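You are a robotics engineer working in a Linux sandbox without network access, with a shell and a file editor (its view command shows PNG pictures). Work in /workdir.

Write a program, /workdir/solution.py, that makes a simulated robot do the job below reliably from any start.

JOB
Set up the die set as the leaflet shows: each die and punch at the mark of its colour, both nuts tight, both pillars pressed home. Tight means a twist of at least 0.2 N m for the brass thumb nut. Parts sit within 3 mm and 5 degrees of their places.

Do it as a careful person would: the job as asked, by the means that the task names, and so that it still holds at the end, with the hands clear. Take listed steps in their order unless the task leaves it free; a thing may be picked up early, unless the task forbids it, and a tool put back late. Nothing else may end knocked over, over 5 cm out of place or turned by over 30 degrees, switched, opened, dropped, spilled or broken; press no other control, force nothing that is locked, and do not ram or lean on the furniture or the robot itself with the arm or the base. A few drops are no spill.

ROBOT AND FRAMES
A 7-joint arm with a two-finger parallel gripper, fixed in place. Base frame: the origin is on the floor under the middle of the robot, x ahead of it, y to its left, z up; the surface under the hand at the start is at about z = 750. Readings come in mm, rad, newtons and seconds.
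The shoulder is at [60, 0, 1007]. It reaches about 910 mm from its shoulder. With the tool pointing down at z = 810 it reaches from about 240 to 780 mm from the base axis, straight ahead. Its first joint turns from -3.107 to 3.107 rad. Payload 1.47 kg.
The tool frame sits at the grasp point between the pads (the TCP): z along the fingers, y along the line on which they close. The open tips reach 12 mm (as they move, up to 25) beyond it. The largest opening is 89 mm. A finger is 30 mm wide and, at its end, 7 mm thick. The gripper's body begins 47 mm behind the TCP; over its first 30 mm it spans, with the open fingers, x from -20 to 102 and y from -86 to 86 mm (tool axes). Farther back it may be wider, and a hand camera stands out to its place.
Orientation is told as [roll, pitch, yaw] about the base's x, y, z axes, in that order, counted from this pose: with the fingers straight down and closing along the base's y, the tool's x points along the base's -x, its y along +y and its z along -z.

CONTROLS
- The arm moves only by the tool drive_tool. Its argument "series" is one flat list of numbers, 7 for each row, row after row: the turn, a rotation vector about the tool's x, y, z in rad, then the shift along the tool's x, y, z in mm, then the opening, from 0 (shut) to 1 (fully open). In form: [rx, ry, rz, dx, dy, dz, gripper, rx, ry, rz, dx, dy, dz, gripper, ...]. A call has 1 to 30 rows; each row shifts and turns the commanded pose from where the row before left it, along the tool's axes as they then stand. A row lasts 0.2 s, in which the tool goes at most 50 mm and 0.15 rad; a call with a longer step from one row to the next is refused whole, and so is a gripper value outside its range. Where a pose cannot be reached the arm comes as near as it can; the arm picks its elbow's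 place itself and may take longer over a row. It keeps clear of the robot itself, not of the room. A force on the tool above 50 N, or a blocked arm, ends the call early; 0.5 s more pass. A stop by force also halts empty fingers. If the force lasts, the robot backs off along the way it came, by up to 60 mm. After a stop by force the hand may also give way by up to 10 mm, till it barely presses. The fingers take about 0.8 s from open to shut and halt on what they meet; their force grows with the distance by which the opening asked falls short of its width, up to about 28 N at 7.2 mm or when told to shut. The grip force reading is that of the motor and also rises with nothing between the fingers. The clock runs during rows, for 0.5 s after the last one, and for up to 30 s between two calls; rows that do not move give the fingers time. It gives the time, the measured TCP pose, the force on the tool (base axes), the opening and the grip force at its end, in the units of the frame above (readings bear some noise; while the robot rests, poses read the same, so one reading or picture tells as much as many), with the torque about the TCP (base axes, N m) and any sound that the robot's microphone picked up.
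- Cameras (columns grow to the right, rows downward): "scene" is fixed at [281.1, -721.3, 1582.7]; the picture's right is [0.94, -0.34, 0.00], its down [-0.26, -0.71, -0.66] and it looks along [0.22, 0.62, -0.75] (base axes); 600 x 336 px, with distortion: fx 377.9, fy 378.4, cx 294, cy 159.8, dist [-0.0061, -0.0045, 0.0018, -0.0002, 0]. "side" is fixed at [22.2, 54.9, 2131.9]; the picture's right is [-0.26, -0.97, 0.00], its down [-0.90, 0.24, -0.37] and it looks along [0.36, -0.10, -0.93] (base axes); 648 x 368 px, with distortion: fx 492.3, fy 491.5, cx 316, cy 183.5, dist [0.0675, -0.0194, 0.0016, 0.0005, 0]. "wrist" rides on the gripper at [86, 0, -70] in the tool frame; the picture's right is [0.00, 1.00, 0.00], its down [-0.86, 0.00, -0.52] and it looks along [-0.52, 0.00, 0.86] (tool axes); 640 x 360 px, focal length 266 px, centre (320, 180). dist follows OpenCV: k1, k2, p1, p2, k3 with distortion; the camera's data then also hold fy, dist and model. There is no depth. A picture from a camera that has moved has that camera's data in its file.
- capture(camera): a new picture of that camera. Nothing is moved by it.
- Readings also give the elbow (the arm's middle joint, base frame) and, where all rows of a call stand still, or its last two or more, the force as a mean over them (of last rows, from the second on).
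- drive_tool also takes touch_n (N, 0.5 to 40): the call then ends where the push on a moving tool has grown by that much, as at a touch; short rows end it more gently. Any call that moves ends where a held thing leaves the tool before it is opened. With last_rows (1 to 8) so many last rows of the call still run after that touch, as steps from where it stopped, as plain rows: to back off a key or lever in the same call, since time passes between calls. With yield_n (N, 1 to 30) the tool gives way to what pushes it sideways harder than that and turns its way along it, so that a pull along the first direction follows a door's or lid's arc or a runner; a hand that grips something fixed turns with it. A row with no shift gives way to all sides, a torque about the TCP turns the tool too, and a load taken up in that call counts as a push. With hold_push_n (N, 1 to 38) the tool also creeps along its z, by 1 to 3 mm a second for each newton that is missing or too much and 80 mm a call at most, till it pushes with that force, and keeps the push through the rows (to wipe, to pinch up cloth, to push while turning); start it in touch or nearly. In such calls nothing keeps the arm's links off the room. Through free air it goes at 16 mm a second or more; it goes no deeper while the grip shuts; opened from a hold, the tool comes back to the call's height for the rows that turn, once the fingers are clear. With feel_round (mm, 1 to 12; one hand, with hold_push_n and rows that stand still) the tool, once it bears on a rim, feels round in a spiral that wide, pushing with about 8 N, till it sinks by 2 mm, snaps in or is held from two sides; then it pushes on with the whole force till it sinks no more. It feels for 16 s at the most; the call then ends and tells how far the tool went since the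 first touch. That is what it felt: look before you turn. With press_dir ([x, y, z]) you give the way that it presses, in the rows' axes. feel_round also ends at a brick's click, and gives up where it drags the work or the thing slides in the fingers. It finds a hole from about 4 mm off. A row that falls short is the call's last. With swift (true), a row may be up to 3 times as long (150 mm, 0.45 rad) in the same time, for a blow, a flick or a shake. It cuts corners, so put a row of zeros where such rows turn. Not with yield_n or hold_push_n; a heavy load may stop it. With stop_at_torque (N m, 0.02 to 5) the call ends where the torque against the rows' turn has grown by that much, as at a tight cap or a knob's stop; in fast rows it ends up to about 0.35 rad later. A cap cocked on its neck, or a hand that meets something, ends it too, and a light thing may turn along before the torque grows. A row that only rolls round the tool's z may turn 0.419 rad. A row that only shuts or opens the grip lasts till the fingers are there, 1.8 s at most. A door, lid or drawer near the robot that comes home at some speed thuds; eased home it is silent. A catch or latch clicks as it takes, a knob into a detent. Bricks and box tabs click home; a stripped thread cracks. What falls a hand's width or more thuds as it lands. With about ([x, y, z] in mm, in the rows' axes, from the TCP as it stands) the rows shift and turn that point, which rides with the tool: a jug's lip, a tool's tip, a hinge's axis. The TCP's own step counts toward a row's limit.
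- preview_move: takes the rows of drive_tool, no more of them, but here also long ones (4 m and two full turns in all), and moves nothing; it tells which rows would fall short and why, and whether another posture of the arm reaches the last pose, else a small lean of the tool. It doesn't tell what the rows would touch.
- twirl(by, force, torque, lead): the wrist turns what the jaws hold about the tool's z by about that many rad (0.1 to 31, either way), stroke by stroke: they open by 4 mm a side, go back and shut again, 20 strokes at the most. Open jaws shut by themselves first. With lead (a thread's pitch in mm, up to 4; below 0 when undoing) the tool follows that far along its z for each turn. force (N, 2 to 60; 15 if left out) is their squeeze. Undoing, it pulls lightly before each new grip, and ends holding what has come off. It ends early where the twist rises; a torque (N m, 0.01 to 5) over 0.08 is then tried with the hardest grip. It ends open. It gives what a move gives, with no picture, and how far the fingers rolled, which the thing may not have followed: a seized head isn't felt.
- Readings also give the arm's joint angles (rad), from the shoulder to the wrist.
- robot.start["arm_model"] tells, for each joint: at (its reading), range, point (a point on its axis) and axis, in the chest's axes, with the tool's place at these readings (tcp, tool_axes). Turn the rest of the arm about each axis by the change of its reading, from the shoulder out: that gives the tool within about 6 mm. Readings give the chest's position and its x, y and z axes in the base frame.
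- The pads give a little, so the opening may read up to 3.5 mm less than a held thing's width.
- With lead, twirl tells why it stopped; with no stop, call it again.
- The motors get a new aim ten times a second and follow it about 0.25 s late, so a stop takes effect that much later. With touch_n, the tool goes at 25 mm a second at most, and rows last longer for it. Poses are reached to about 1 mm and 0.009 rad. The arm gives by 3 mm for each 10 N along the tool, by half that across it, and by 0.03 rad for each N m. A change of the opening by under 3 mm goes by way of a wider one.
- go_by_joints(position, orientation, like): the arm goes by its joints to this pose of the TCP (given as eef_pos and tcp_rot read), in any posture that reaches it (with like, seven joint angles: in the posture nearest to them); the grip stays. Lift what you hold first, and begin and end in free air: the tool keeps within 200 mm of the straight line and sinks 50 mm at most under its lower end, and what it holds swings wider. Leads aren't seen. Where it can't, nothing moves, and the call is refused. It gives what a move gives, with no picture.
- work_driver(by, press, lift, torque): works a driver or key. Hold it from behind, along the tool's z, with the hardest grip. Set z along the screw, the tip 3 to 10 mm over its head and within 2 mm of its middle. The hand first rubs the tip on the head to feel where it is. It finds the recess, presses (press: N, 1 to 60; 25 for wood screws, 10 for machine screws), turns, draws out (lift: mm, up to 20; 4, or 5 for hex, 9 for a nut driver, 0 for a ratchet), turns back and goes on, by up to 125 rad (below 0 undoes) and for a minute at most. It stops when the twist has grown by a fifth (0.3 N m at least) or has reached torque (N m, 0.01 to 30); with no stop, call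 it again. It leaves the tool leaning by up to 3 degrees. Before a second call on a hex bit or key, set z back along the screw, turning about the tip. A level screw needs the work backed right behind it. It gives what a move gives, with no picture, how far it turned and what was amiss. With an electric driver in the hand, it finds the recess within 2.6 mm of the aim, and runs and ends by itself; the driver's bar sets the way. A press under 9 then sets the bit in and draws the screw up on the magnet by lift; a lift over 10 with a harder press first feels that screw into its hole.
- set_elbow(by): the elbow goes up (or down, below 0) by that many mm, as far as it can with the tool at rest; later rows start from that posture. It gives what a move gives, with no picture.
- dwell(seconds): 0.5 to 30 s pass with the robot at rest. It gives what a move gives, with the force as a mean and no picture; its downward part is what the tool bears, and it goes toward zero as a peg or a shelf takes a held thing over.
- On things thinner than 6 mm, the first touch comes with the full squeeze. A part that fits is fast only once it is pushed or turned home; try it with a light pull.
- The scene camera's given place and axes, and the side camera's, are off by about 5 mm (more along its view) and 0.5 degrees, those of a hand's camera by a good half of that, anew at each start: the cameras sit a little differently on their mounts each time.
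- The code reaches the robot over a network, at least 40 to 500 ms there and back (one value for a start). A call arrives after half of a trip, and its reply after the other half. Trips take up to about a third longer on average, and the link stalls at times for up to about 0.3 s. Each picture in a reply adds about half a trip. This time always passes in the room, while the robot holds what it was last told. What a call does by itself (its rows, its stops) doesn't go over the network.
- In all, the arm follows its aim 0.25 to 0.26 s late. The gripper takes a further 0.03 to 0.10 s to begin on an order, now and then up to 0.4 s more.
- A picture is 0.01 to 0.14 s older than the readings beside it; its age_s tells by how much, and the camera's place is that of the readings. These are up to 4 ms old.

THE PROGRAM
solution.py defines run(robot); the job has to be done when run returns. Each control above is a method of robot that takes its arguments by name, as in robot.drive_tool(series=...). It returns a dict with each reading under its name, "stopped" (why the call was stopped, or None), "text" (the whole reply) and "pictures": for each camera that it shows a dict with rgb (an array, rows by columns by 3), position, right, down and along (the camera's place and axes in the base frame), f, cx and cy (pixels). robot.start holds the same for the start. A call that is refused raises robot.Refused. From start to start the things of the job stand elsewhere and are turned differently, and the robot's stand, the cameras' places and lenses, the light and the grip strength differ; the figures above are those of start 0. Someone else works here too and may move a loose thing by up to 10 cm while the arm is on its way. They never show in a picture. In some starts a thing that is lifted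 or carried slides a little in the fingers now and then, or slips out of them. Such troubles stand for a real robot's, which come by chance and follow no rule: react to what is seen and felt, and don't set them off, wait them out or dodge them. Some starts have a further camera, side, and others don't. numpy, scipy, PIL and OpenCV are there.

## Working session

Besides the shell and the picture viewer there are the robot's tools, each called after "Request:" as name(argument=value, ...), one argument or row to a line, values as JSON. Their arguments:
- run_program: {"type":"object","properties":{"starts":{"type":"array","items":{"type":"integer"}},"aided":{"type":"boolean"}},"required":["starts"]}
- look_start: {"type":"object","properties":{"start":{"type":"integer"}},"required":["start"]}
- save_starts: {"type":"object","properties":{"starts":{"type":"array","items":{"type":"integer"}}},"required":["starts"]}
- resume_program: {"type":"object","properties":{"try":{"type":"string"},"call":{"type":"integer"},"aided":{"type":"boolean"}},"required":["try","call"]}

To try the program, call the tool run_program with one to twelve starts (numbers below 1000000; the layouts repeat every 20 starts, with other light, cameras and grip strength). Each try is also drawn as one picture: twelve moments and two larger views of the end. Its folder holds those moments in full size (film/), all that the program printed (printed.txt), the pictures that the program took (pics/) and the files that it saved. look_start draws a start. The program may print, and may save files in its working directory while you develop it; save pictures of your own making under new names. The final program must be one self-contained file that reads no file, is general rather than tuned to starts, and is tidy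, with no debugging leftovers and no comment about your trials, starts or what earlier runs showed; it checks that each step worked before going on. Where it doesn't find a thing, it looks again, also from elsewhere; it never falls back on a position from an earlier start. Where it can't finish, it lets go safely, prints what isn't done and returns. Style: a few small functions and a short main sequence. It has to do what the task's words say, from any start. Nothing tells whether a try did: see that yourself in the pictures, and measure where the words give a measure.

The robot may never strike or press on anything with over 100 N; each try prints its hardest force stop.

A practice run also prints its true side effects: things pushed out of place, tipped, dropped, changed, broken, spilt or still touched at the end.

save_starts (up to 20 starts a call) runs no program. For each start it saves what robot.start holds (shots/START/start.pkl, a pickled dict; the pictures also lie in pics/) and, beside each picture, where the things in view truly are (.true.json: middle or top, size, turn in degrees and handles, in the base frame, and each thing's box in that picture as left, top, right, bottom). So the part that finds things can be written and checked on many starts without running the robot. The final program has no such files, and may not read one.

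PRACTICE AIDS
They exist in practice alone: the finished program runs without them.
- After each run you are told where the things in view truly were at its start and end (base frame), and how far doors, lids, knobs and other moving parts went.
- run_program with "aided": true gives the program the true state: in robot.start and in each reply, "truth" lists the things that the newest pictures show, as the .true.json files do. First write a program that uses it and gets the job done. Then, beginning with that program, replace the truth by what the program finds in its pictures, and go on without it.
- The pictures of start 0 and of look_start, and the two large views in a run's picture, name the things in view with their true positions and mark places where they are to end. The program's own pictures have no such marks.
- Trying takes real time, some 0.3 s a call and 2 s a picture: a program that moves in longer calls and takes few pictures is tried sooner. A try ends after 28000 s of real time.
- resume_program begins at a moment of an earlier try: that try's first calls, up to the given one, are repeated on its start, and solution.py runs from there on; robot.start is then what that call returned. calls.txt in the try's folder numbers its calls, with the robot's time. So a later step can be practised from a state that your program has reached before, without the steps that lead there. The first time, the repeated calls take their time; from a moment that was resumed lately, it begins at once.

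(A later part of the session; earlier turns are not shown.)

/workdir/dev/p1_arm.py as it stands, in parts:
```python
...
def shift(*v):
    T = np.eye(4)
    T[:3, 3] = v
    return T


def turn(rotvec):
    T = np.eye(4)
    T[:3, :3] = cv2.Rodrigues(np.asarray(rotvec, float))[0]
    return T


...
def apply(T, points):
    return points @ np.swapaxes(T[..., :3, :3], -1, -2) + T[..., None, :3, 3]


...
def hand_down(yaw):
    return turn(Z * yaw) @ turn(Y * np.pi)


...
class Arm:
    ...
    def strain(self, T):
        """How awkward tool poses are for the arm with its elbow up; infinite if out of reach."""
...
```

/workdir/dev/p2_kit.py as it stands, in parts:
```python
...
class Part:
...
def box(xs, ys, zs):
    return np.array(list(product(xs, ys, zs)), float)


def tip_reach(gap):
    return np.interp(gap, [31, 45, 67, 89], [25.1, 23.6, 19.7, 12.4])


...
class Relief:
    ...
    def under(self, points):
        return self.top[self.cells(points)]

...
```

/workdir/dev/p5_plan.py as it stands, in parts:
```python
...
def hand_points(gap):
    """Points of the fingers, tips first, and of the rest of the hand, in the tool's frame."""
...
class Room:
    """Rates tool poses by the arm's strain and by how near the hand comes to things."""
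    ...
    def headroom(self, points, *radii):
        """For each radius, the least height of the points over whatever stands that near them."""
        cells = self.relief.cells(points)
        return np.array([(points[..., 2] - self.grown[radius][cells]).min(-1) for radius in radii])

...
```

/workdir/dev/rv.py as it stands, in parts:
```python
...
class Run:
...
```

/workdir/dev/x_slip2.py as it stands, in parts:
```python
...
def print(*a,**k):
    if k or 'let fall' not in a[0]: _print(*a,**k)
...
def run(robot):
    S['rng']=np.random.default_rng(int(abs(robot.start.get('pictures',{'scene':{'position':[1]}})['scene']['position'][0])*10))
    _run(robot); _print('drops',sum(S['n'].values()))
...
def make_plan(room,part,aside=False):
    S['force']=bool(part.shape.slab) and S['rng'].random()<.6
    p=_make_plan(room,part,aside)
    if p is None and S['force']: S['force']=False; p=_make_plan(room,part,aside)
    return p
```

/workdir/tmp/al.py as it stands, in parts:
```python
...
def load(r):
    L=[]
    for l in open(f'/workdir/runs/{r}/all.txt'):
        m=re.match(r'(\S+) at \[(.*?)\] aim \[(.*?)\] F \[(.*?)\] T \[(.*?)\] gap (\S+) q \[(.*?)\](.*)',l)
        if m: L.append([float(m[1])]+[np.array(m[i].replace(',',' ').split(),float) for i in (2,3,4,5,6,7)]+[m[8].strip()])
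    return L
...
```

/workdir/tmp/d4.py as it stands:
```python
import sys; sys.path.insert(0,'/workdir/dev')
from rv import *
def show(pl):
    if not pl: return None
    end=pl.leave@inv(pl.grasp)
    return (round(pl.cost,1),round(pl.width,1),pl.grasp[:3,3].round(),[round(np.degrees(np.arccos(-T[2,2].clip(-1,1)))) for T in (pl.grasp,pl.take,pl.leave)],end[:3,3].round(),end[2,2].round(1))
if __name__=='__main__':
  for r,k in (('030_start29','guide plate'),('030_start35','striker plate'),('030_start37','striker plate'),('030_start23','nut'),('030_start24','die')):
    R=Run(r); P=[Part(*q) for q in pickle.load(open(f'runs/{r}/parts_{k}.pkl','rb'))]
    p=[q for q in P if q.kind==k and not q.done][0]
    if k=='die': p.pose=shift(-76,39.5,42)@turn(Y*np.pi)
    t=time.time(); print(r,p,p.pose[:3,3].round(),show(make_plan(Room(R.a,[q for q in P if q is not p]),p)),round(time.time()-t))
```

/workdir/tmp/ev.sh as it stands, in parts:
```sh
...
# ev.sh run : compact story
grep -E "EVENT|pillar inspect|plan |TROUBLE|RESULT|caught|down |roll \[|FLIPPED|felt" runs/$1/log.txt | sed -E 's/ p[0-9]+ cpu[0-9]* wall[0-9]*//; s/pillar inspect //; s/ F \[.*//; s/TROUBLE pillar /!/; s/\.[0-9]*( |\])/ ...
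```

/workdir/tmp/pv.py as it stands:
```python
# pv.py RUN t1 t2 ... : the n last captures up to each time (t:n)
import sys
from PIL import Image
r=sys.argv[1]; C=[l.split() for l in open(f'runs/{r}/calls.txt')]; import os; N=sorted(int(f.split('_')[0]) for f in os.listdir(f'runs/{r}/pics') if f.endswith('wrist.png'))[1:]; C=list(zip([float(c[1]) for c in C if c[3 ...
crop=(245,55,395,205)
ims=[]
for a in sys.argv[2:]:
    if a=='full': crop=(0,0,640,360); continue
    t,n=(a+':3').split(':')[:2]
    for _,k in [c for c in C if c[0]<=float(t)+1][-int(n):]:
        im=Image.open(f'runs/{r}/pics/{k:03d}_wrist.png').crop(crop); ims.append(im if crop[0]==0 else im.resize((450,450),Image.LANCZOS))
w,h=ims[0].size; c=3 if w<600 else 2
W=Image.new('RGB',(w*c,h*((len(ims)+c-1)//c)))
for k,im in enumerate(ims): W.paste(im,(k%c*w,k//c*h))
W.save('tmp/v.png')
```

Request:
run_program(
  starts=[20,21,22,25,27,30,32,34,36,43,44],
  aided=true,
)

```text
start 20: the program ran to its end; ended at 2378 s after 1314 calls; force stops 0; side effects: none; picture: runs/034_start20/film.png
truly, at the start (base frame, mm): red die middle [478.0, 194.0, 777.0], turned 62.0 degrees; stripper sleeve middle [748.0, 326.0, 762.0], turned -49.0 degrees; red punch middle [666.0, 170.0, 771.0], turned -23.0 degrees; yellow die middle [488.0, 75.0, 777.0], turned -6.0 degrees; stripper sleeve middle [742.0, 113.0, 774.0], turned 130.0 degrees; yellow punch middle [581.0, 328.0, 776.0], turned -116.0 degrees; green die middle [430.0, 251.0, 762.0], turned 90.0 degrees; stripper sleeve middle [644.0, 221.0, 774.0], turned -15.0 degrees; green punch middle [673.0, 104.0, 788.0], turned 75.0 degrees; blue die middle [544.0, 159.0, 777.0], turned -168.0 degrees; stripper sleeve middle [684.0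, 317.0, 762.0], turned 65.0 degrees; blue punch middle [697.0, 215.0, 788.0], turned -90.0 degrees; guide plate middle [524.0, -377.0, 778.0], turned -90.0 degrees; spacer ring middle [432.0, -378.0, 759.0], turned 30.0 degrees; spacer ring middle [446.0, -164.0, 759.0], turned -55.0 degrees; striker plate middle [524.0, -95.0, 791.0], turned -90.0 degrees
truly, at the end (base frame, mm): red die middle [662.0, -41.0, 783.0], turned -2.0 degrees; stripper sleeve middle [748.0, 326.0, 762.0], turned -49.0 degrees; red punch middle [657.0, 175.0, 771.0], turned -13.0 degrees; yellow die middle [662.0, -77.0, 783.0], turned 113.0 degrees; stripper sleeve middle [742.0, 113.0, 774.0], turned 130.0 degrees; yellow punch middle [581.0, 328.0, 776.0], turned -116.0 degrees; green die middle [662.0, -113.0, 783.0], turned 141.0 degrees; stripper sleeve middle [644.0, 221.0, 774.0], turned -15.0 degrees; green punch middle [673.0, 104.0, 788.0], turned 75.0 degrees; blue die middle [662.0, -149.0, 783.0], turned 115.0 degrees; stripper sleeve middle [684.0, 317.0, 762.0], turned 65.0 degrees; blue punch middle [697.0, 215.0, 788.0], turned -90.0 degrees; guide plate middle [599.0, -220.0, 784.0], turned -90.0 degrees; spacer ring middle [662.0, -7.0, 795.0], turned -65.0 degrees; spacer ring middle [663.0, -183.0, 795.0], turned 40.0 degrees; striker plate middle [524.0, -95.0, 791.0], turned -90.0 degrees
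green die: stopped in row 14: the held thing left the tool; the commanded pose is now the measured one
yellow die: stopped in row 10: the held thing left the tool; the commanded pose is now the measured one
guide plate: there is no room to grip it
guide plate: there is no room to grip it
guide plate: there is no room to grip it
guide plate: there is no room to grip it
GIVEN UP guide plate
Not done: guide plate, nut, nut, pillar, pillar, sleeve, sleeve, sleeve, sleeve, red punch, yellow punch, green punch, blue punch, striker plate
drops 6

start 21: the program ran to its end; ended at 6140 s after 3546 calls; force stops 0; side effects: none; picture: runs/034_start21/film.png
truly, at the start (base frame, mm): red die middle [474.0, 359.0, 777.0], turned 79.0 degrees; stripper sleeve middle [499.0, 476.0, 762.0], turned -96.0 degrees; red punch middle [629.0, 327.0, 771.0], turned 14.0 degrees; yellow die middle [441.0, 245.0, 762.0], turned -89.0 degrees; stripper sleeve middle [738.0, 399.0, 774.0], turned -175.0 degrees; yellow punch middle [690.0, 452.0, 788.0], turned -54.0 degrees; green die middle [580.0, 450.0, 777.0], turned -83.0 degrees; stripper sleeve middle [446.0, 86.0, 762.0], turned 119.0 degrees; green punch middle [673.0, 258.0, 788.0], turned -36.0 degrees; blue die middle [508.0, 315.0, 777.0], turned -74.0 degrees; stripper sleeve middle [440.0, 313.0, 762.0], turned 156.0 degrees; blue punch middle [675.0, 362.0, 788.0], turned 28.0 degrees; guide plate middle [524.0, -227.0, 778.0], turned -90.0 degrees; spacer ring middle [442.0, -40.0, 759.0], turned 94.0 degrees; spacer ring middle [747.0, -98.0, 771.0], turned 93.0 degrees; striker plate middle [524.0, 55.0, 791.0], turned -90.0 degrees
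truly, at the end (base frame, mm): red die middle [662.0, 109.0, 783.0], turned 3.0 degrees; stripper sleeve middle [662.0, 37.0, 828.0], turned 71.0 degrees; red punch middle [662.0, 109.0, 827.0], turned -159.0 degrees; yellow die middle [662.0, 73.0, 783.0], turned 54.0 degrees; stripper sleeve middle [662.0, 109.0, 828.0], turned 144.0 degrees; yellow punch middle [663.0, 73.0, 827.0], turned -2.0 degrees; green die middle [662.0, 37.0, 783.0], turned 164.0 degrees; stripper sleeve middle [662.0, 0.0, 828.0], turned 30.0 degrees; green punch middle [663.0, 37.0, 827.0], turned -118.0 degrees; blue die middle [661.0, 1.0, 783.0], turned 36.0 degrees; stripper sleeve middle [663.0, 73.0, 828.0], turned 90.0 degrees; blue punch middle [662.0, 0.0, 827.0], turned -84.0 degrees; guide plate middle [662.0, 54.0, 812.0], turned -90.0 degrees; spacer ring middle [662.0, 143.0, 795.0], turned 7.0 degrees; spacer ring middle [662.0, -33.0, 795.0], turned -122.0 degrees; striker plate middle [555.0, 56.0, 830.0], turned -179.0 degrees
yellow die: the grip missed
pillar: stopped in row 11: the held thing left the tool; the commanded pose is now the measured one
pillar: stopped in row 1: the held thing left the tool; the commanded pose is now the measured one
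striker plate: it is not to be found
striker plate: it is not to be found
striker plate: it is not to be found
striker plate: it is not to be found
yellow punch: it is not to be found
yellow punch: it is not to be found
yellow punch: it is not to be found
green punch: it is not to be found
green punch: it is not to be found
green punch: it is not to be found
Not done: yellow punch, green punch, striker plate
drops 12

start 22: the program ran to its end; ended at 6032 s after 3273 calls; force stops 0; side effects: none; picture: runs/034_start22/film.png
truly, at the start (base frame, mm): red die middle [475.0, 277.0, 777.0], turned 166.0 degrees; stripper sleeve middle [675.0, 425.0, 762.0], turned -78.0 degrees; red punch middle [697.0, 260.0, 788.0], turned -90.0 degrees; yellow die middle [442.0, 150.0, 765.0], turned -163.0 degrees; stripper sleeve middle [743.0, 213.0, 774.0], turned -44.0 degrees; yellow punch middle [578.0, 419.0, 776.0], turned 93.0 degrees; green die middle [481.0, 378.0, 777.0], turned -146.0 degrees; stripper sleeve middle [473.0, 316.0, 774.0], turned -94.0 degrees; green punch middle [697.0, 205.0, 788.0], turned -90.0 degrees; blue die middle [527.0, 260.0, 777.0], turned -90.0 degrees; stripper sleeve middle [781.0, 411.0, 762.0], turned -123.0 degrees; blue punch middle [697.0, 315.0, 788.0], turned -90.0 degrees; guide plate middle [524.0, -277.0, 778.0], turned -90.0 degrees; spacer ring middle [767.0, -225.0, 759.0], turned 37.0 degrees; spacer ring middle [446.0, -167.0, 759.0], turned 8.0 degrees; striker plate middle [524.0, 5.0, 791.0], turned -90.0 degrees
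truly, at the end (base frame, mm): red die middle [662.0, 59.0, 783.0], turned 168.0 degrees; stripper sleeve middle [662.0, -13.0, 828.0], turned 147.0 degrees; red punch middle [663.0, 59.0, 827.0], turned -125.0 degrees; yellow die middle [662.0, 22.0, 783.0], turned 60.0 degrees; stripper sleeve middle [663.0, 59.0, 828.0], turned -131.0 degrees; yellow punch middle [662.0, 23.0, 827.0], turned 20.0 degrees; green die middle [662.0, -14.0, 783.0], turned 89.0 degrees; stripper sleeve middle [662.0, -49.0, 828.0], turned 0.0 degrees; green punch middle [662.0, -13.0, 827.0], turned -18.0 degrees; blue die middle [662.0, -50.0, 783.0], turned 129.0 degrees; stripper sleeve middle [662.0, 22.0, 828.0], turned 124.0 degrees; blue punch middle [662.0, -49.0, 827.0], turned -33.0 degrees; guide plate middle [663.0, 5.0, 812.0], turned -90.0 degrees; spacer ring middle [662.0, 93.0, 795.0], turned -113.0 degrees; spacer ring middle [662.0, -83.0, 795.0], turned 102.0 degrees; striker plate middle [662.0, 5.0, 875.0], turned -90.0 degrees
yellow die: the fingers met something
pillar: it is not to be found
pillar: it is not to be found
pillar: it is not to be found
pillar: it is not to be found
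pillar: it is not to be found
pillar: it is not to be found
GIVEN UP pillar
Not done: pillar
drops 15

start 25: the program ran to its end; ended at 4470 s after 2670 calls; force stops 0; side effects: none; picture: runs/034_start25/film.png
truly, at the start (base frame, mm): red die middle [567.0, 248.0, 777.0], turned -16.0 degrees; stripper sleeve middle [738.0, 252.0, 774.0], turned -138.0 degrees; red punch middle [645.0, 166.0, 771.0], turned 62.0 degrees; yellow die middle [499.0, 127.0, 777.0], turned 105.0 degrees; stripper sleeve middle [581.0, 41.0, 774.0], turned 98.0 degrees; yellow punch middle [587.0, 299.0, 788.0], turned 102.0 degrees; green die middle [544.0, 388.0, 765.0], turned 166.0 degrees; stripper sleeve middle [769.0, 299.0, 762.0], turned 5.0 degrees; green punch middle [730.0, 134.0, 788.0], turned 17.0 degrees; blue die middle [431.0, 225.0, 762.0], turned 90.0 degrees; stripper sleeve middle [725.0, 367.0, 762.0], turned -100.0 degrees; blue punch middle [658.0, 278.0, 788.0], turned 45.0 degrees; guide plate middle [524.0, -327.0, 778.0], turned -90.0 degrees; spacer ring middle [731.0, -242.0, 771.0], turned -177.0 degrees; spacer ring middle [445.0, -341.0, 759.0], turned 84.0 degrees; striker plate middle [524.0, -45.0, 791.0], turned -90.0 degrees
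truly, at the end (base frame, mm): red die middle [662.0, 9.0, 783.0], turned -69.0 degrees; stripper sleeve middle [662.0, 9.0, 828.0], turned 136.0 degrees; red punch middle [662.0, 9.0, 827.0], turned -17.0 degrees; yellow die middle [662.0, -27.0, 783.0], turned 25.0 degrees; stripper sleeve middle [662.0, -63.0, 828.0], turned -180.0 degrees; yellow punch middle [662.0, -27.0, 827.0], turned -134.0 degrees; stripper sleeve middle [662.0, -26.0, 828.0], turned -56.0 degrees; green punch middle [662.0, -63.0, 827.0], turned -64.0 degrees; blue die middle [662.0, -99.0, 783.0], turned 17.0 degrees; stripper sleeve middle [662.0, -99.0, 828.0], turned 158.0 degrees; blue punch middle [662.0, -99.0, 827.0], turned -18.0 degrees; guide plate middle [662.0, -45.0, 812.0], turned -90.0 degrees; spacer ring middle [662.0, -133.0, 795.0], turned -33.0 degrees; spacer ring middle [662.0, 42.0, 795.0], turned 12.0 degrees; striker plate middle [661.0, -44.0, 875.0], turned -90.0 degrees; brass thumb nut middle [662.0, 43.0, 823.0], turned -63.0 degrees
spacer: the grip missed
red punch: stopped in row 8: the held thing left the tool; the commanded pose is now the measured one
red punch: stopped in row 11: the held thing left the tool; the commanded pose is now the measured one
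The die set is put together.
drops 15

start 27: the program ran to its end; ended at 4152 s after 2158 calls; force stops 0; side effects: none; picture: runs/034_start27/film.png
truly, at the start (base frame, mm): red die middle [527.0, 315.0, 777.0], turned -90.0 degrees; stripper sleeve middle [429.0, 211.0, 762.0], turned -80.0 degrees; red punch middle [697.0, 260.0, 788.0], turned -90.0 degrees; yellow die middle [498.0, 218.0, 777.0], turned -110.0 degrees; stripper sleeve middle [683.0, 422.0, 760.0], turned -177.0 degrees; yellow punch middle [775.0, 408.0, 759.0], turned -57.0 degrees; green die middle [544.0, 432.0, 763.0], turned -180.0 degrees; stripper sleeve middle [447.0, 62.0, 762.0], turned -113.0 degrees; green punch middle [691.0, 181.0, 788.0], turned -11.0 degrees; blue die middle [433.0, 279.0, 762.0], turned 90.0 degrees; stripper sleeve middle [645.0, 385.0, 774.0], turned -7.0 degrees; blue punch middle [753.0, 323.0, 788.0], turned -150.0 degrees; guide plate middle [524.0, -277.0, 778.0], turned -90.0 degrees; spacer ring middle [737.0, -231.0, 771.0], turned -88.0 degrees; spacer ring middle [575.0, -276.0, 771.0], turned 116.0 degrees; striker plate middle [431.0, -42.0, 781.0], turned 20.0 degrees
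truly, at the end (base frame, mm): red die middle [662.0, 59.0, 783.0], turned -180.0 degrees; stripper sleeve middle [662.0, 59.0, 828.0], turned -172.0 degrees; red punch middle [662.0, 59.0, 827.0], turned 172.0 degrees; yellow die middle [662.0, 23.0, 783.0], turned 177.0 degrees; stripper sleeve middle [662.0, -49.0, 828.0], turned -46.0 degrees; yellow punch middle [662.0, 23.0, 827.0], turned 88.0 degrees; green die middle [663.0, -13.0, 783.0], turned -102.0 degrees; stripper sleeve middle [662.0, -13.0, 828.0], turned 168.0 degrees; green punch middle [662.0, -13.0, 827.0], turned -165.0 degrees; blue die middle [662.0, -49.0, 783.0], turned -72.0 degrees; stripper sleeve middle [662.0, 23.0, 828.0], turned 34.0 degrees; blue punch middle [662.0, -49.0, 827.0], turned -90.0 degrees; guide plate middle [662.0, 5.0, 812.0], turned -90.0 degrees; spacer ring middle [662.0, -84.0, 795.0], turned 57.0 degrees; spacer ring middle [663.0, 93.0, 795.0], turned 35.0 degrees; striker plate middle [662.0, 4.0, 875.0], turned 90.0 degrees
red die: stopped in row 14: the held thing left the tool; the commanded pose is now the measured one
The die set is put together.
drops 12

start 30: the program ran to its end; ended at 3567 s after 1953 calls; force stops 0; side effects: none; picture: runs/034_start30/film.png
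truly, at the start (base frame, mm): red die middle [527.0, 265.0, 777.0], turned -90.0 degrees; stripper sleeve middle [782.0, 245.0, 762.0], turned -46.0 degrees; red punch middle [734.0, 242.0, 771.0], turned -170.0 degrees; yellow die middle [474.0, 184.0, 777.0], turned -36.0 degrees; stripper sleeve middle [438.0, 364.0, 762.0], turned -66.0 degrees; yellow punch middle [655.0, 327.0, 788.0], turned -49.0 degrees; green die middle [435.0, 310.0, 765.0], turned 52.0 degrees; stripper sleeve middle [539.0, 344.0, 774.0], turned -79.0 degrees; green punch middle [652.0, 143.0, 788.0], turned 174.0 degrees; blue die middle [446.0, 260.0, 763.0], turned -92.0 degrees; stripper sleeve middle [607.0, 381.0, 760.0], turned -4.0 degrees; blue punch middle [647.0, 278.0, 788.0], turned -1.0 degrees; guide plate middle [524.0, -327.0, 778.0], turned -90.0 degrees; spacer ring middle [746.0, -288.0, 771.0], turned -12.0 degrees; spacer ring middle [432.0, -335.0, 759.0], turned 88.0 degrees; striker plate middle [425.0, 3.0, 780.0], turned -42.0 degrees
truly, at the end (base frame, mm): red die middle [663.0, 9.0, 783.0], turned -147.0 degrees; stripper sleeve middle [662.0, -63.0, 828.0], turned -134.0 degrees; red punch middle [663.0, 8.0, 827.0], turned -19.0 degrees; yellow die middle [662.0, -27.0, 783.0], turned -120.0 degrees; stripper sleeve middle [662.0, 9.0, 828.0], turned -158.0 degrees; yellow punch middle [662.0, -27.0, 827.0], turned -126.0 degrees; green die middle [662.0, -64.0, 783.0], turned -26.0 degrees; stripper sleeve middle [662.0, -27.0, 828.0], turned -150.0 degrees; blue die middle [662.0, -99.0, 783.0], turned -19.0 degrees; stripper sleeve middle [662.0, -100.0, 828.0], turned 92.0 degrees; blue punch middle [662.0, -100.0, 827.0], turned -81.0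 degrees; guide plate middle [662.0, -46.0, 812.0], turned -90.0 degrees; spacer ring middle [662.0, 44.0, 795.0], turned 147.0 degrees; spacer ring middle [662.0, -133.0, 795.0], turned 1.0 degrees; striker plate middle [661.0, -44.0, 875.0], turned -90.0 degrees; brass thumb nut middle [662.0, 43.0, 823.0], turned -87.0 degrees
green die: stopped in row 3: the held thing left the tool; the commanded pose is now the measured one
guide plate: stopped in row 11: the held thing left the tool; the commanded pose is now the measured one
sleeve: stopped in row 9: the held thing left the tool; the commanded pose is now the measured one
The die set is put together.
drops 10

start 32: the program ran to its end; ended at 5322 s after 3296 calls; force stops 0; side effects: none; picture: runs/034_start32/film.png
truly, at the start (base frame, mm): red die middle [527.0, 315.0, 777.0], turned -90.0 degrees; stripper sleeve middle [784.0, 333.0, 760.0], turned -94.0 degrees; red punch middle [660.0, 270.0, 771.0], turned 4.0 degrees; yellow die middle [446.0, 240.0, 765.0], turned -65.0 degrees; stripper sleeve middle [585.0, -38.0, 774.0], turned -1.0 degrees; yellow punch middle [584.0, 371.0, 788.0], turned -105.0 degrees; green die middle [439.0, 335.0, 762.0], turned 89.0 degrees; stripper sleeve middle [663.0, 434.0, 760.0], turned 10.0 degrees; green punch middle [697.0, 205.0, 788.0], turned -90.0 degrees; blue die middle [545.0, 275.0, 777.0], turned 95.0 degrees; stripper sleeve middle [487.0, 207.0, 774.0], turned -5.0 degrees; blue punch middle [697.0, 315.0, 788.0], turned -90.0 degrees; guide plate middle [524.0, -277.0, 778.0], turned -90.0 degrees; spacer ring middle [576.0, -129.0, 771.0], turned -74.0 degrees; spacer ring middle [427.0, -293.0, 759.0], turned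 -22.0 degrees; striker plate middle [524.0, 5.0, 791.0], turned -90.0 degrees
truly, at the end (base frame, mm): red die middle [662.0, 59.0, 783.0], turned -174.0 degrees; stripper sleeve middle [662.0, -13.0, 828.0], turned -23.0 degrees; red punch middle [662.0, 60.0, 827.0], turned -145.0 degrees; stripper sleeve middle [663.0, 60.0, 828.0], turned 102.0 degrees; yellow punch middle [662.0, 24.0, 827.0], turned 159.0 degrees; stripper sleeve middle [662.0, 24.0, 828.0], turned -4.0 degrees; green punch middle [662.0, -13.0, 827.0], turned -161.0 degrees; blue die middle [662.0, -49.0, 783.0], turned 10.0 degrees; stripper sleeve middle [661.0, -49.0, 828.0], turned -98.0 degrees; blue punch middle [662.0, -49.0, 827.0], turned -42.0 degrees; guide plate middle [662.0, 5.0, 812.0], turned 90.0 degrees; spacer ring middle [662.0, -84.0, 795.0], turned 17.0 degrees; spacer ring middle [662.0, 93.0, 795.0], turned -105.0 degrees; striker plate middle [662.0, 5.0, 875.0], turned -90.0 degrees; brass thumb nut middle [662.0, 93.0, 823.0], turned -23.0 degrees; guide pillar middle [770.0, -49.0, 759.0], turned -178.0 degrees
guide plate: stopped in row 9: the held thing left the tool; the commanded pose is now the measured one
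nut: stopped in row 11: the held thing left the tool; the commanded pose is now the measured one
nut: stopped in row 11: the held thing left the tool; the commanded pose is now the measured one
pillar: there is no room to grip it
pillar: there is no room to grip it
pillar: there is no room to grip it
pillar: there is no room to grip it
pillar: there is no room to grip it
GIVEN UP pillar
yellow punch: it slid past its place
Not done: pillar
drops 16

start 34: the program ran to its end; ended at 5474 s after 2728 calls; force stops 0; side effects: none; picture: runs/034_start34/film.png
truly, at the start (base frame, mm): red die middle [515.0, 325.0, 777.0], turned -104.0 degrees; stripper sleeve middle [426.0, 125.0, 762.0], turned -107.0 degrees; red punch middle [737.0, 250.0, 771.0], turned -169.0 degrees; yellow die middle [433.0, 205.0, 763.0], turned 90.0 degrees; stripper sleeve middle [752.0, 371.0, 774.0], turned -43.0 degrees; yellow punch middle [590.0, 416.0, 776.0], turned 31.0 degrees; green die middle [523.0, 390.0, 777.0], turned -65.0 degrees; stripper sleeve middle [450.0, 301.0, 760.0], turned -90.0 degrees; green punch middle [738.0, 191.0, 788.0], turned 21.0 degrees; blue die middle [553.0, 271.0, 777.0], turned -138.0 degrees; stripper sleeve middle [427.0, 286.0, 762.0], turned -174.0 degrees; blue punch middle [669.0, 309.0, 788.0], turned -63.0 degrees; guide plate middle [524.0, -277.0, 778.0], turned -90.0 degrees; spacer ring middle [441.0, -114.0, 759.0], turned -93.0 degrees; spacer ring middle [654.0, -267.0, 771.0], turned 81.0 degrees; striker plate middle [444.0, -11.0, 781.0], turned -12.0 degrees
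truly, at the end (base frame, mm): red die middle [662.0, 59.0, 783.0], turned 177.0 degrees; stripper sleeve middle [662.0, -13.0, 828.0], turned 180.0 degrees; red punch middle [661.0, 59.0, 827.0], turned 46.0 degrees; yellow die middle [662.0, 23.0, 783.0], turned 144.0 degrees; stripper sleeve middle [661.0, 59.0, 828.0], turned -126.0 degrees; yellow punch middle [662.0, 23.0, 827.0], turned -49.0 degrees; green die middle [662.0, -13.0, 783.0], turned -147.0 degrees; stripper sleeve middle [662.0, -49.0, 828.0], turned -120.0 degrees; green punch middle [661.0, -13.0, 827.0], turned 93.0 degrees; blue die middle [662.0, -49.0, 783.0], turned 146.0 degrees; stripper sleeve middle [661.0, 23.0, 828.0], turned 102.0 degrees; blue punch middle [662.0, -49.0, 827.0], turned 26.0 degrees; guide plate middle [662.0, 5.0, 812.0], turned -90.0 degrees; spacer ring middle [661.0, -84.0, 795.0], turned 12.0 degrees; spacer ring middle [662.0, 94.0, 795.0], turned -2.0 degrees; striker plate middle [663.0, 1.0, 875.0], turned -90.0 degrees
nut: the grip missed
guide plate: it is not to be found
guide plate: it is not to be found
guide plate: it is not to be found
guide plate: it is not to be found
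guide plate: it is not to be found
GIVEN UP guide plate
Not done: guide plate, red punch, yellow punch, green punch, blue punch, striker plate
drops 11

start 36: the program ran to its end; ended at 4307 s after 2613 calls; force stops 0; side effects: none; picture: runs/034_start36/film.png
truly, at the start (base frame, mm): red die middle [527.0, 265.0, 777.0], turned -90.0 degrees; stripper sleeve middle [476.0, -38.0, 774.0], turned -102.0 degrees; red punch middle [697.0, 210.0, 788.0], turned -90.0 degrees; yellow die middle [430.0, 162.0, 765.0], turned 23.0 degrees; stripper sleeve middle [775.0, 334.0, 762.0], turned 152.0 degrees; yellow punch middle [620.0, 331.0, 788.0], turned 41.0 degrees; green die middle [450.0, 283.0, 765.0], turned -156.0 degrees; stripper sleeve middle [575.0, 134.0, 774.0], turned -88.0 degrees; green punch middle [675.0, 132.0, 788.0], turned -61.0 degrees; blue die middle [552.0, 212.0, 777.0], turned 90.0 degrees; stripper sleeve middle [667.0, 379.0, 760.0], turned 4.0 degrees; blue punch middle [697.0, 265.0, 788.0], turned -90.0 degrees; guide plate middle [524.0, -327.0, 778.0], turned -90.0 degrees; spacer ring middle [772.0, -308.0, 759.0], turned -168.0 degrees; spacer ring middle [659.0, -275.0, 771.0], turned 5.0 degrees; striker plate middle [524.0, -45.0, 791.0], turned -90.0 degrees
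truly, at the end (base frame, mm): red die middle [662.0, 8.0, 783.0], turned -75.0 degrees; stripper sleeve middle [662.0, -63.0, 828.0], turned -82.0 degrees; red punch middle [662.0, 9.0, 827.0], turned -87.0 degrees; yellow die middle [662.0, -28.0, 783.0], turned -58.0 degrees; stripper sleeve middle [662.0, -27.0, 828.0], turned -58.0 degrees; yellow punch middle [662.0, -27.0, 827.0], turned -36.0 degrees; green die middle [662.0, -63.0, 783.0], turned 127.0 degrees; stripper sleeve middle [662.0, -100.0, 828.0], turned 0.0 degrees; green punch middle [662.0, -64.0, 827.0], turned 20.0 degrees; blue die middle [662.0, -99.0, 783.0], turned 8.0 degrees; stripper sleeve middle [662.0, 9.0, 828.0], turned -58.0 degrees; blue punch middle [662.0, -99.0, 827.0], turned 170.0 degrees; guide plate middle [662.0, -45.0, 812.0], turned -90.0 degrees; spacer ring middle [662.0, -133.0, 795.0], turned -157.0 degrees; spacer ring middle [663.0, 43.0, 795.0], turned 13.0 degrees; striker plate middle [662.0, -45.0, 875.0], turned 90.0 degrees
The die set is put together.
drops 14

start 43: the program ran to its end; ended at 6103 s after 3098 calls; force stops 0; side effects: none; picture: runs/034_start43/film.png
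truly, at the start (base frame, mm): red die middle [563.0, 199.0, 777.0], turned 51.0 degrees; stripper sleeve middle [581.0, -107.0, 774.0], turned 89.0 degrees; red punch middle [697.0, 160.0, 788.0], turned -90.0 degrees; yellow die middle [472.0, 62.0, 777.0], turned 67.0 degrees; stripper sleeve middle [579.0, 24.0, 774.0], turned 71.0 degrees; yellow punch middle [628.0, 333.0, 764.0], turned 171.0 degrees; green die middle [562.0, 326.0, 765.0], turned 178.0 degrees; stripper sleeve middle [766.0, 324.0, 760.0], turned 150.0 degrees; green punch middle [723.0, 112.0, 788.0], turned -121.0 degrees; blue die middle [534.0, 134.0, 777.0], turned -113.0 degrees; stripper sleeve middle [535.0, 83.0, 774.0], turned -86.0 degrees; blue punch middle [652.0, 189.0, 788.0], turned 89.0 degrees; guide plate middle [524.0, -377.0, 778.0], turned -90.0 degrees; spacer ring middle [751.0, -355.0, 771.0], turned 65.0 degrees; spacer ring middle [476.0, -45.0, 771.0], turned 5.0 degrees; striker plate middle [524.0, -95.0, 791.0], turned -90.0 degrees
truly, at the end (base frame, mm): red die middle [662.0, -41.0, 783.0], turned -10.0 degrees; stripper sleeve middle [581.0, -107.0, 774.0], turned 89.0 degrees; red punch middle [697.0, 160.0, 788.0], turned -90.0 degrees; yellow die middle [773.0, -67.0, 763.0], turned 0.0 degrees; stripper sleeve middle [579.0, 24.0, 774.0], turned 71.0 degrees; yellow punch middle [628.0, 333.0, 764.0], turned 171.0 degrees; green die middle [562.0, 326.0, 765.0], turned 178.0 degrees; stripper sleeve middle [766.0, 324.0, 760.0], turned 150.0 degrees; green punch middle [723.0, 112.0, 788.0], turned -121.0 degrees; blue die middle [534.0, 134.0, 777.0], turned -113.0 degrees; stripper sleeve middle [535.0, 83.0, 774.0], turned -86.0 degrees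; blue punch middle [652.0, 189.0, 788.0], turned 89.0 degrees; guide plate middle [524.0, -377.0, 778.0], turned -90.0 degrees; spacer ring middle [751.0, -355.0, 771.0], turned 65.0 degrees; spacer ring middle [476.0, -45.0, 771.0], turned 5.0 degrees; striker plate middle [524.0, -95.0, 791.0], turned -90.0 degrees
Not done: yellow die, green die, blue die, spacer, spacer, guide plate, nut, nut, pillar, pillar, sleeve, sleeve, sleeve, sleeve, red punch, yellow punch, green punch, blue punch, striker plate
drops 1

start 44: the program ran to its end; ended at 3118 s after 1811 calls; force stops 0; side effects: none; picture: runs/034_start44/film.png
truly, at the start (base frame, mm): red die middle [582.0, 230.0, 777.0], turned -50.0 degrees; stripper sleeve middle [450.0, 126.0, 762.0], turned -65.0 degrees; red punch middle [784.0, 184.0, 776.0], turned -108.0 degrees; yellow die middle [576.0, 6.0, 777.0], turned 32.0 degrees; stripper sleeve middle [581.0, 145.0, 774.0], turned 56.0 degrees; yellow punch middle [756.0, 265.0, 788.0], turned -17.0 degrees; green die middle [489.0, 274.0, 777.0], turned 0.0 degrees; stripper sleeve middle [457.0, 328.0, 762.0], turned 22.0 degrees; green punch middle [689.0, 76.0, 788.0], turned -154.0 degrees; blue die middle [507.0, 155.0, 777.0], turned 129.0 degrees; stripper sleeve middle [616.0, 82.0, 774.0], turned -148.0 degrees; blue punch middle [735.0, 221.0, 788.0], turned 20.0 degrees; guide plate middle [524.0, -377.0, 778.0], turned -90.0 degrees; spacer ring middle [525.0, -69.0, 771.0], turned -166.0 degrees; spacer ring middle [736.0, -215.0, 771.0], turned -104.0 degrees; striker plate middle [429.0, -97.0, 777.0], turned 81.0 degrees
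truly, at the end (base frame, mm): red die middle [662.0, -42.0, 783.0], turned -108.0 degrees; stripper sleeve middle [662.0, -113.0, 828.0], turned -16.0 degrees; red punch middle [662.0, -41.0, 827.0], turned -147.0 degrees; yellow die middle [662.0, -77.0, 783.0], turned -44.0 degrees; stripper sleeve middle [661.0, -77.0, 828.0], turned -34.0 degrees; yellow punch middle [662.0, -77.0, 827.0], turned -94.0 degrees; green die middle [662.0, -113.0, 783.0], turned -81.0 degrees; stripper sleeve middle [662.0, -149.0, 828.0], turned -30.0 degrees; green punch middle [662.0, -113.0, 827.0], turned 108.0 degrees; blue die middle [662.0, -149.0, 783.0], turned 48.0 degrees; stripper sleeve middle [662.0, -41.0, 828.0], turned -158.0 degrees; blue punch middle [662.0, -149.0, 827.0], turned -62.0 degrees; guide plate middle [661.0, -95.0, 812.0], turned -90.0 degrees; spacer ring middle [662.0, -184.0, 795.0], turned 167.0 degrees; striker plate middle [662.0, -95.0, 875.0], turned -90.0 degrees; brass thumb nut middle [662.0, -183.0, 823.0], turned -74.0 degrees
The die set is put together.
drops 11
```

```bash
cd /workdir
F='s/ cpu[0-9]* wall[0-9]*//; s/stopped in row \([0-9]*\): the force on the tool changed.*/touch@\1/; s/  */ /g'
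echo 43; sed -e "$F" runs/034_start43/log.txt | awk '/EVENT/{f=1} f' | grep -v round | head -22 | cut -c1-130; echo 34;  sed -e "$F" runs/034_start34/log.txt | grep -B8 -A14 -m1 "GONE guide" | cut -c1-110; echo 20; sed -e "$F" runs/034_start20/log.txt | grep -E "guide plate (insp|\[)" | head -6 | cut -c1-110; echo 22; sed -e "$F" runs/034_start22/log.txt | grep -E "pillar" | head -8 | cut -c1-110
```

```text
43
EVENT drop yellow die [ 1.2 18.3 139.6]
TROUBLE yellow die let fall
 trouble 347.1 [ 1.1 17.9 169.1] F [ 0.3 -0.3 -0.5] gap 0.0 
 lumps yellow [([123.0, 38.0, 13.0], {'die': 0.7})]
 close [123. 38. 13.] {'die': 0.81}
[421s p57] yellow die inspect [120.6 13. 12.6] tilt 90 true[ 0.5 0.2 -0.8] 90
[520s p76] yellow die inspect [120.7 13.3 12.6] tilt 90 true[ 0.5 -0. -0.8] 90
 roll [-18. 0.2 0. ] 532.6 [-0.4 0. -2.3] F [-0.5 -0.1 1.4] gap 0.2 
 rolled 536.6 [-19.1 0.4 -4.7] F [-0.5 0.5 0.8] gap 0.2 
[553s p79] yellow die inspect [111. 13.2 12.6] tilt 90 true[ 0.2 0.1 -0.8] 90
 roll [-24. 0.3 0. ] 566.0 [ 0.1 0.2 -1.2] F [-0.3 -0.6 0.7] gap 0.0 touch@15
 rolled 570.0 [-23.9 1.2 -7.8] F [ 0.8 -0.8 0.5] gap 0.0 
[588s p82] yellow die inspect [107.6 12.9 12.6] tilt 90 true[ 0.8 0.4 -0.8] 90
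 roll [-24. -0.2 0. ] 600.7 [-0.4 0.8 -1.1] F [ 1.6 -0.1 0.9] gap 0.0 touch@15
 rolled 604.7 [-24. 0.6 -8.8] F [0.2 1.1 1.8] gap 0.0 
[622s p85] yellow die inspect [107.8 13.1 12.6] tilt 90 true[ 0.7 0.2 -0.8] 90
 roll [-24. -0.3 0. ] 634.7 [ 0.2 0.9 -1.1] F [-0.1 0.2 1. ] gap 0.0 touch@15
 rolled 638.7 [-23.8 0.3 -8.8] F [0.3 0.6 0.7] gap 0.0 
[657s p88] yellow die inspect [107.9 12.9 12.6] tilt 90 true[ 0.6 0.4 -0.8] 90
 roll [-24. -0.2 0. ] 669.9 [-1.1 0.2 -1.5] F [-0.4 -0.6 2.9] gap 0.1 
 rolled 673.8 [-24.4 0.1 -8.7] F [0.8 0.3 0.4] gap 0.1 
[689s p91] yellow die inspect [107.9 13. 12.6] tilt 90 true[ 0.6 0.3 -0.8] 90
34
 at take 3745.9 [ 0.2 -0.5 0.7] F [-1. 0.9 -0.4] gap 51.1 
 in hand gap 44.1 tilt 0 true[-0.4 0.2 0.9] 0
EVENT drop striker plate [ -0.1 4.7 138.7]
TROUBLE striker plate let fall
 trouble 3767.4 [ -0.5 3.8 170.8] F [-0.1 -0.1 0.5] gap 0.1 
 bar 0.47
 bar 0.55
[3812s p450] striker plate inspect [ 73.6 259.9 -3.1] tilt 0 true[ -73.5 -260. 106.6] 0
GONE guide plate
GONE red punch
GONE yellow punch
GONE green punch
GONE blue punch
 bar 0.36
 bar 0.39
 bar 0.38
 bar 0.4
 bar 0.39
 bar 0.44
 bar 0.31
TROUBLE guide plate it is not to be found
 trouble 4191.1 [ 26.1 -95.7 173.3] F [0.1 0. 0.1] gap 10.1 
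 bar 0.42
20
[1626s p216] guide plate inspect [-137.9 -281.8 20. ] tilt 0 true[-0.2 -0.2 -0.3] 0
EVENT drop guide plate [-137.8 -329.9 73.6]
[1711s p223] guide plate inspect [-136.4 -281.8 20. ] tilt 0 true[ 0.3 -0.2 -0.3] 0
[1741s p227] guide plate inspect [-136.3 -281.6 20.3] tilt 0 true[ 0.2 -0.3 -0.7] 0
EVENT drop guide plate [ -31.6 -114.5 124.7]
[1826s p234] guide plate inspect [ -57.9 -125. 27.7] tilt 40 true[ 0. -0.1 -0.2] 40
22
[1193s p185] pillar inspect [ 35. -245. 12.] tilt 0
EVENT drop pillar [-253.5 -240.7 123.2]
GONE pillar
GONE pillar
GONE pillar
TROUBLE pillar it is not to be found
TROUBLE pillar it is not to be found
TROUBLE pillar it is not to be found
```

```bash
cd /workdir && awk '$2>3767 && $2<3815 && $4=="capture"{printf "%s ",$2}' runs/034_start34/calls.txt; grep -A2 "EVENT drop striker" runs/034_start21/log.txt | cut -c1-60; grep -A2 -m1 "EVENT drop pillar" runs/034_start22/log.txt | cut -c1-60; python3 - <<'E'
import subprocess
from PIL import Image
ims=[]
for r,t in (('034_start34','3790:4'),('034_start20','1826:2')):
    subprocess.run(['python3','tmp/pv.py',r,'full',t]); ims.append(Image.open('tmp/v.png').copy())
W=Image.new('RGB',(1280,1440)); W.paste(ims[0],(0,0)); W.paste(ims[1],(0,720))
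W.paste(Image.open('runs/034_start21/film.png').crop((640,620,1280,980)),(0,1080)); W.paste(Image.open('runs/034_start22/film.png').crop((0,620,640,980)),(640,1080))
W.save('tmp/a.png')
E
```

```text
3778.9 3783.5 3788.1 3802.8 3807.2 3812.7 EVENT drop striker plate [-55.9   0.1 185.1]
TROUBLE striker plate let fall
   trouble 3805.2 [-55.7   0.3 215.5] F [-0.6  0.7  0.1] gap
EVENT drop pillar [-253.5 -240.7  123.2]
TROUBLE spacer let fall
   trouble 1223.6 [-253.2 -241.1  153.5] F [-0.3  0.4 -0.1] 
```

View /workdir/tmp/a.png

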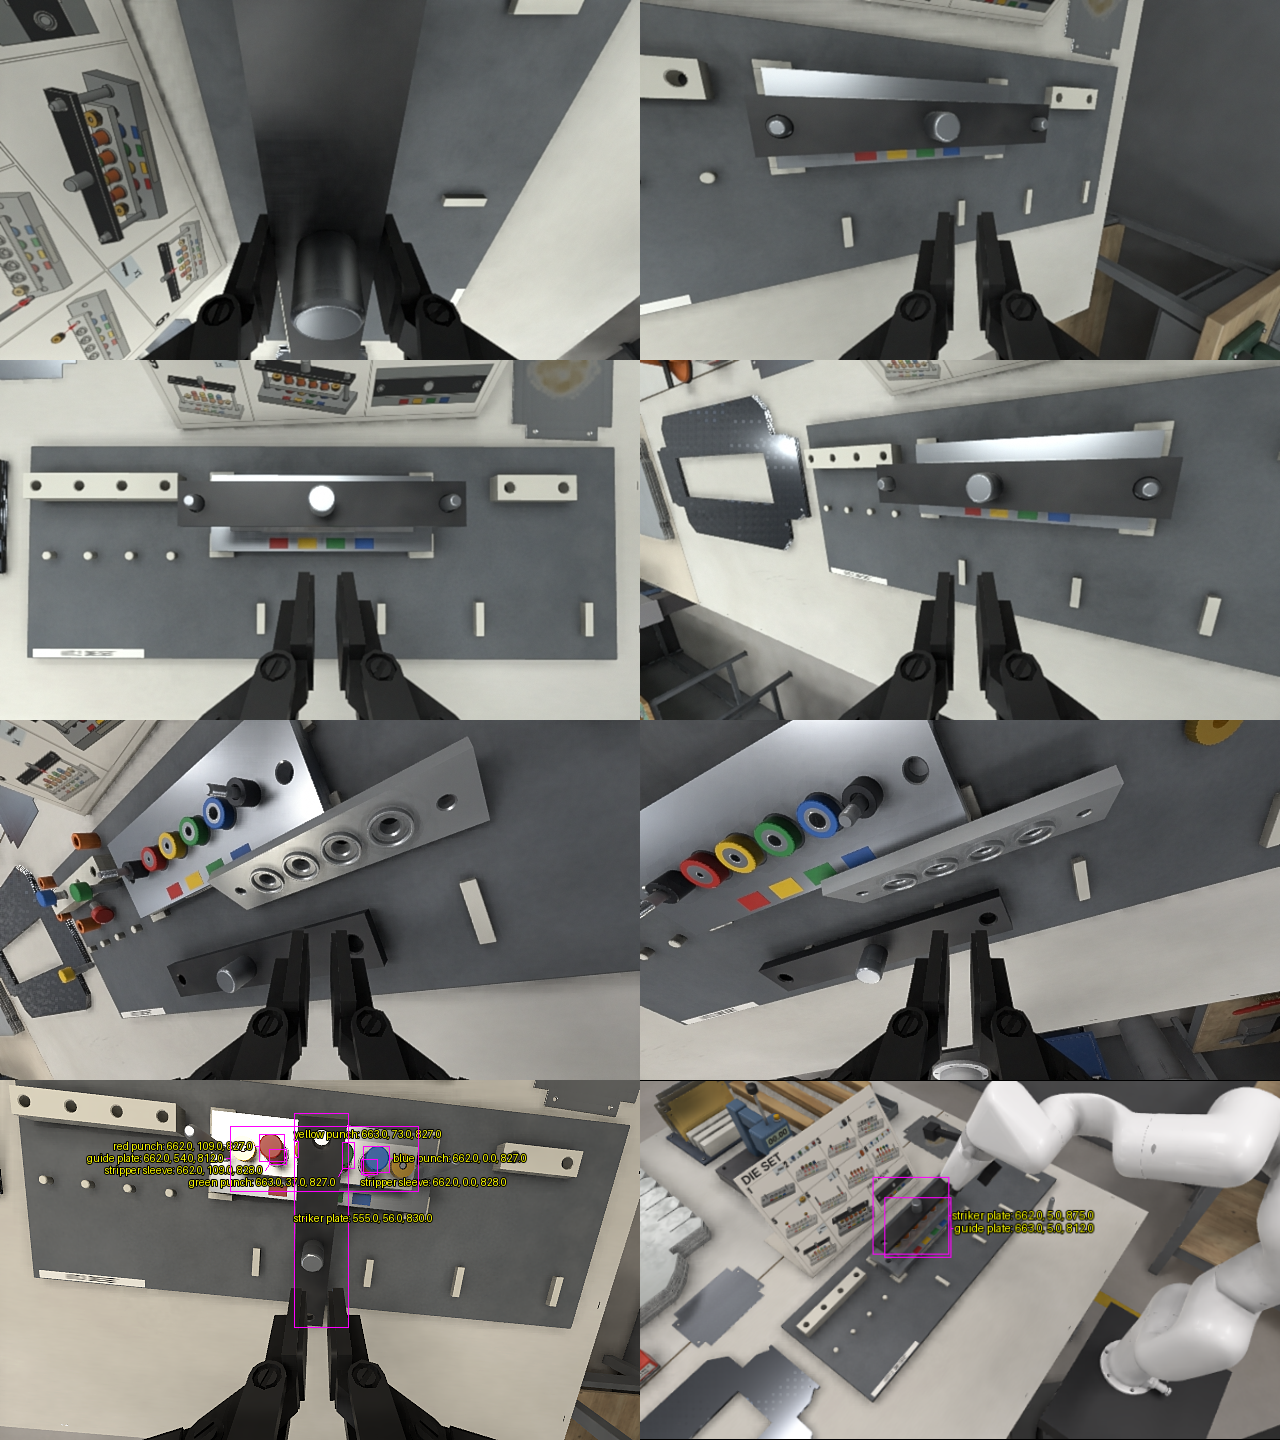

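```bash
cd /workdir && cat > tmp/d7.py <<'E'
import sys; sys.path.insert(0,'/workdir/tmp')
from d4 import *
LF=pickle.load(open('tmp/leaflets.pkl','rb')); print({k:apply(v,np.array([0,-150,12.]))[0,:2].round().astype(int).tolist() for k,v in LF.items()})
R=Run('034_start43'); leaf=Part('leaflet','paper',None,LF[3],True)
p=Part('die','yellow',shift(0,18,18),shift(107.9,13,12.6)@turn(-X*np.pi/2))
room=Room(R.a,[leaf]); print(show(make_plan(room,p)),room.relief.under(box(range(110,170,5),[28],[0])))
fingers,body=hand_points(37)
for lean in (0,10,20,30,40):
  for x in (-5,0,5):
    T=(shift(107.9,28,12.6)@turn(-Y*np.radians(lean))@hand_down(0)@shift(x,0,-tip_reach(30)))[None]
    T2=T@turn(Z*np.pi)
    print(lean,x,room.headroom(apply(T,fingers),1)[0].round(1),[(room.headroom(apply(t,body),7)[0].round(1),R.a.strain(t).round(1)) for t in (T,T2)])
E
python3 tmp/d7.py | sed 's/np.float64//g; s/array//g'
```

```text
{0: [131, 19], 1: [122, 55], 2: [129, 57], 3: [133, 32], 4: [128, 29], 5: [131, 25], 6: [129, -34], 7: [129, -16], 8: [133, -19], 9: [120, 37], 11: [121, 8], 12: [115, 29], 14: [129, -5], 15: [126, 99], 16: [130, 10], 17: [122, 39], 18: [126, 26], 19: [117, 27]}
None [ 0.   0.   0.   0.   0.  14.7 29.4 29.4 44.1 44.1 58.8 73.5]
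0 -5 [13.2] [(([31.5]), ([inf])), (([-68.8]), ([inf]))]
0 0 [1.2] [(([46.2]), ([inf])), (([-68.8]), ([0.9]))]
0 5 [1.2] [(([46.2]), ([inf])), (([-54.1]), ([0.7]))]
10 -5 [11.5] [(([45.]), ([inf])), (([-20.8]), ([0.]))]
10 0 [-1.4] [(([44.2]), ([inf])), (([-18.4]), ([0.]))]
10 5 [-2.2] [(([43.3]), ([inf])), (([-6.2]), ([0.]))]
20 -5 [6.2] [(([25.7]), ([inf])), (([25.2]), ([0.2]))]
20 0 [-3.9] [(([24.]), ([inf])), (([37.2]), ([0.3]))]
20 5 [-5.6] [(([22.2]), ([inf])), (([36.5]), ([0.3]))]
30 -5 [4.] [(([4.8]), ([inf])), (([44.4]), ([1.]))]
30 0 [-6.3] [(([2.3]), ([inf])), (([37.]), ([inf]))]
30 5 [-8.8] [(([-0.2]), ([inf])), (([34.5]), ([inf]))]
40 -5 [1.6] [(([-16.9]), ([inf])), (([27.8]), ([inf]))]
40 0 [-6.3] [(([-20.2]), ([inf])), (([24.6]), ([inf]))]
40 5 [-11.8] [(([-23.4]), ([inf])), (([6.3]), ([inf]))]
```

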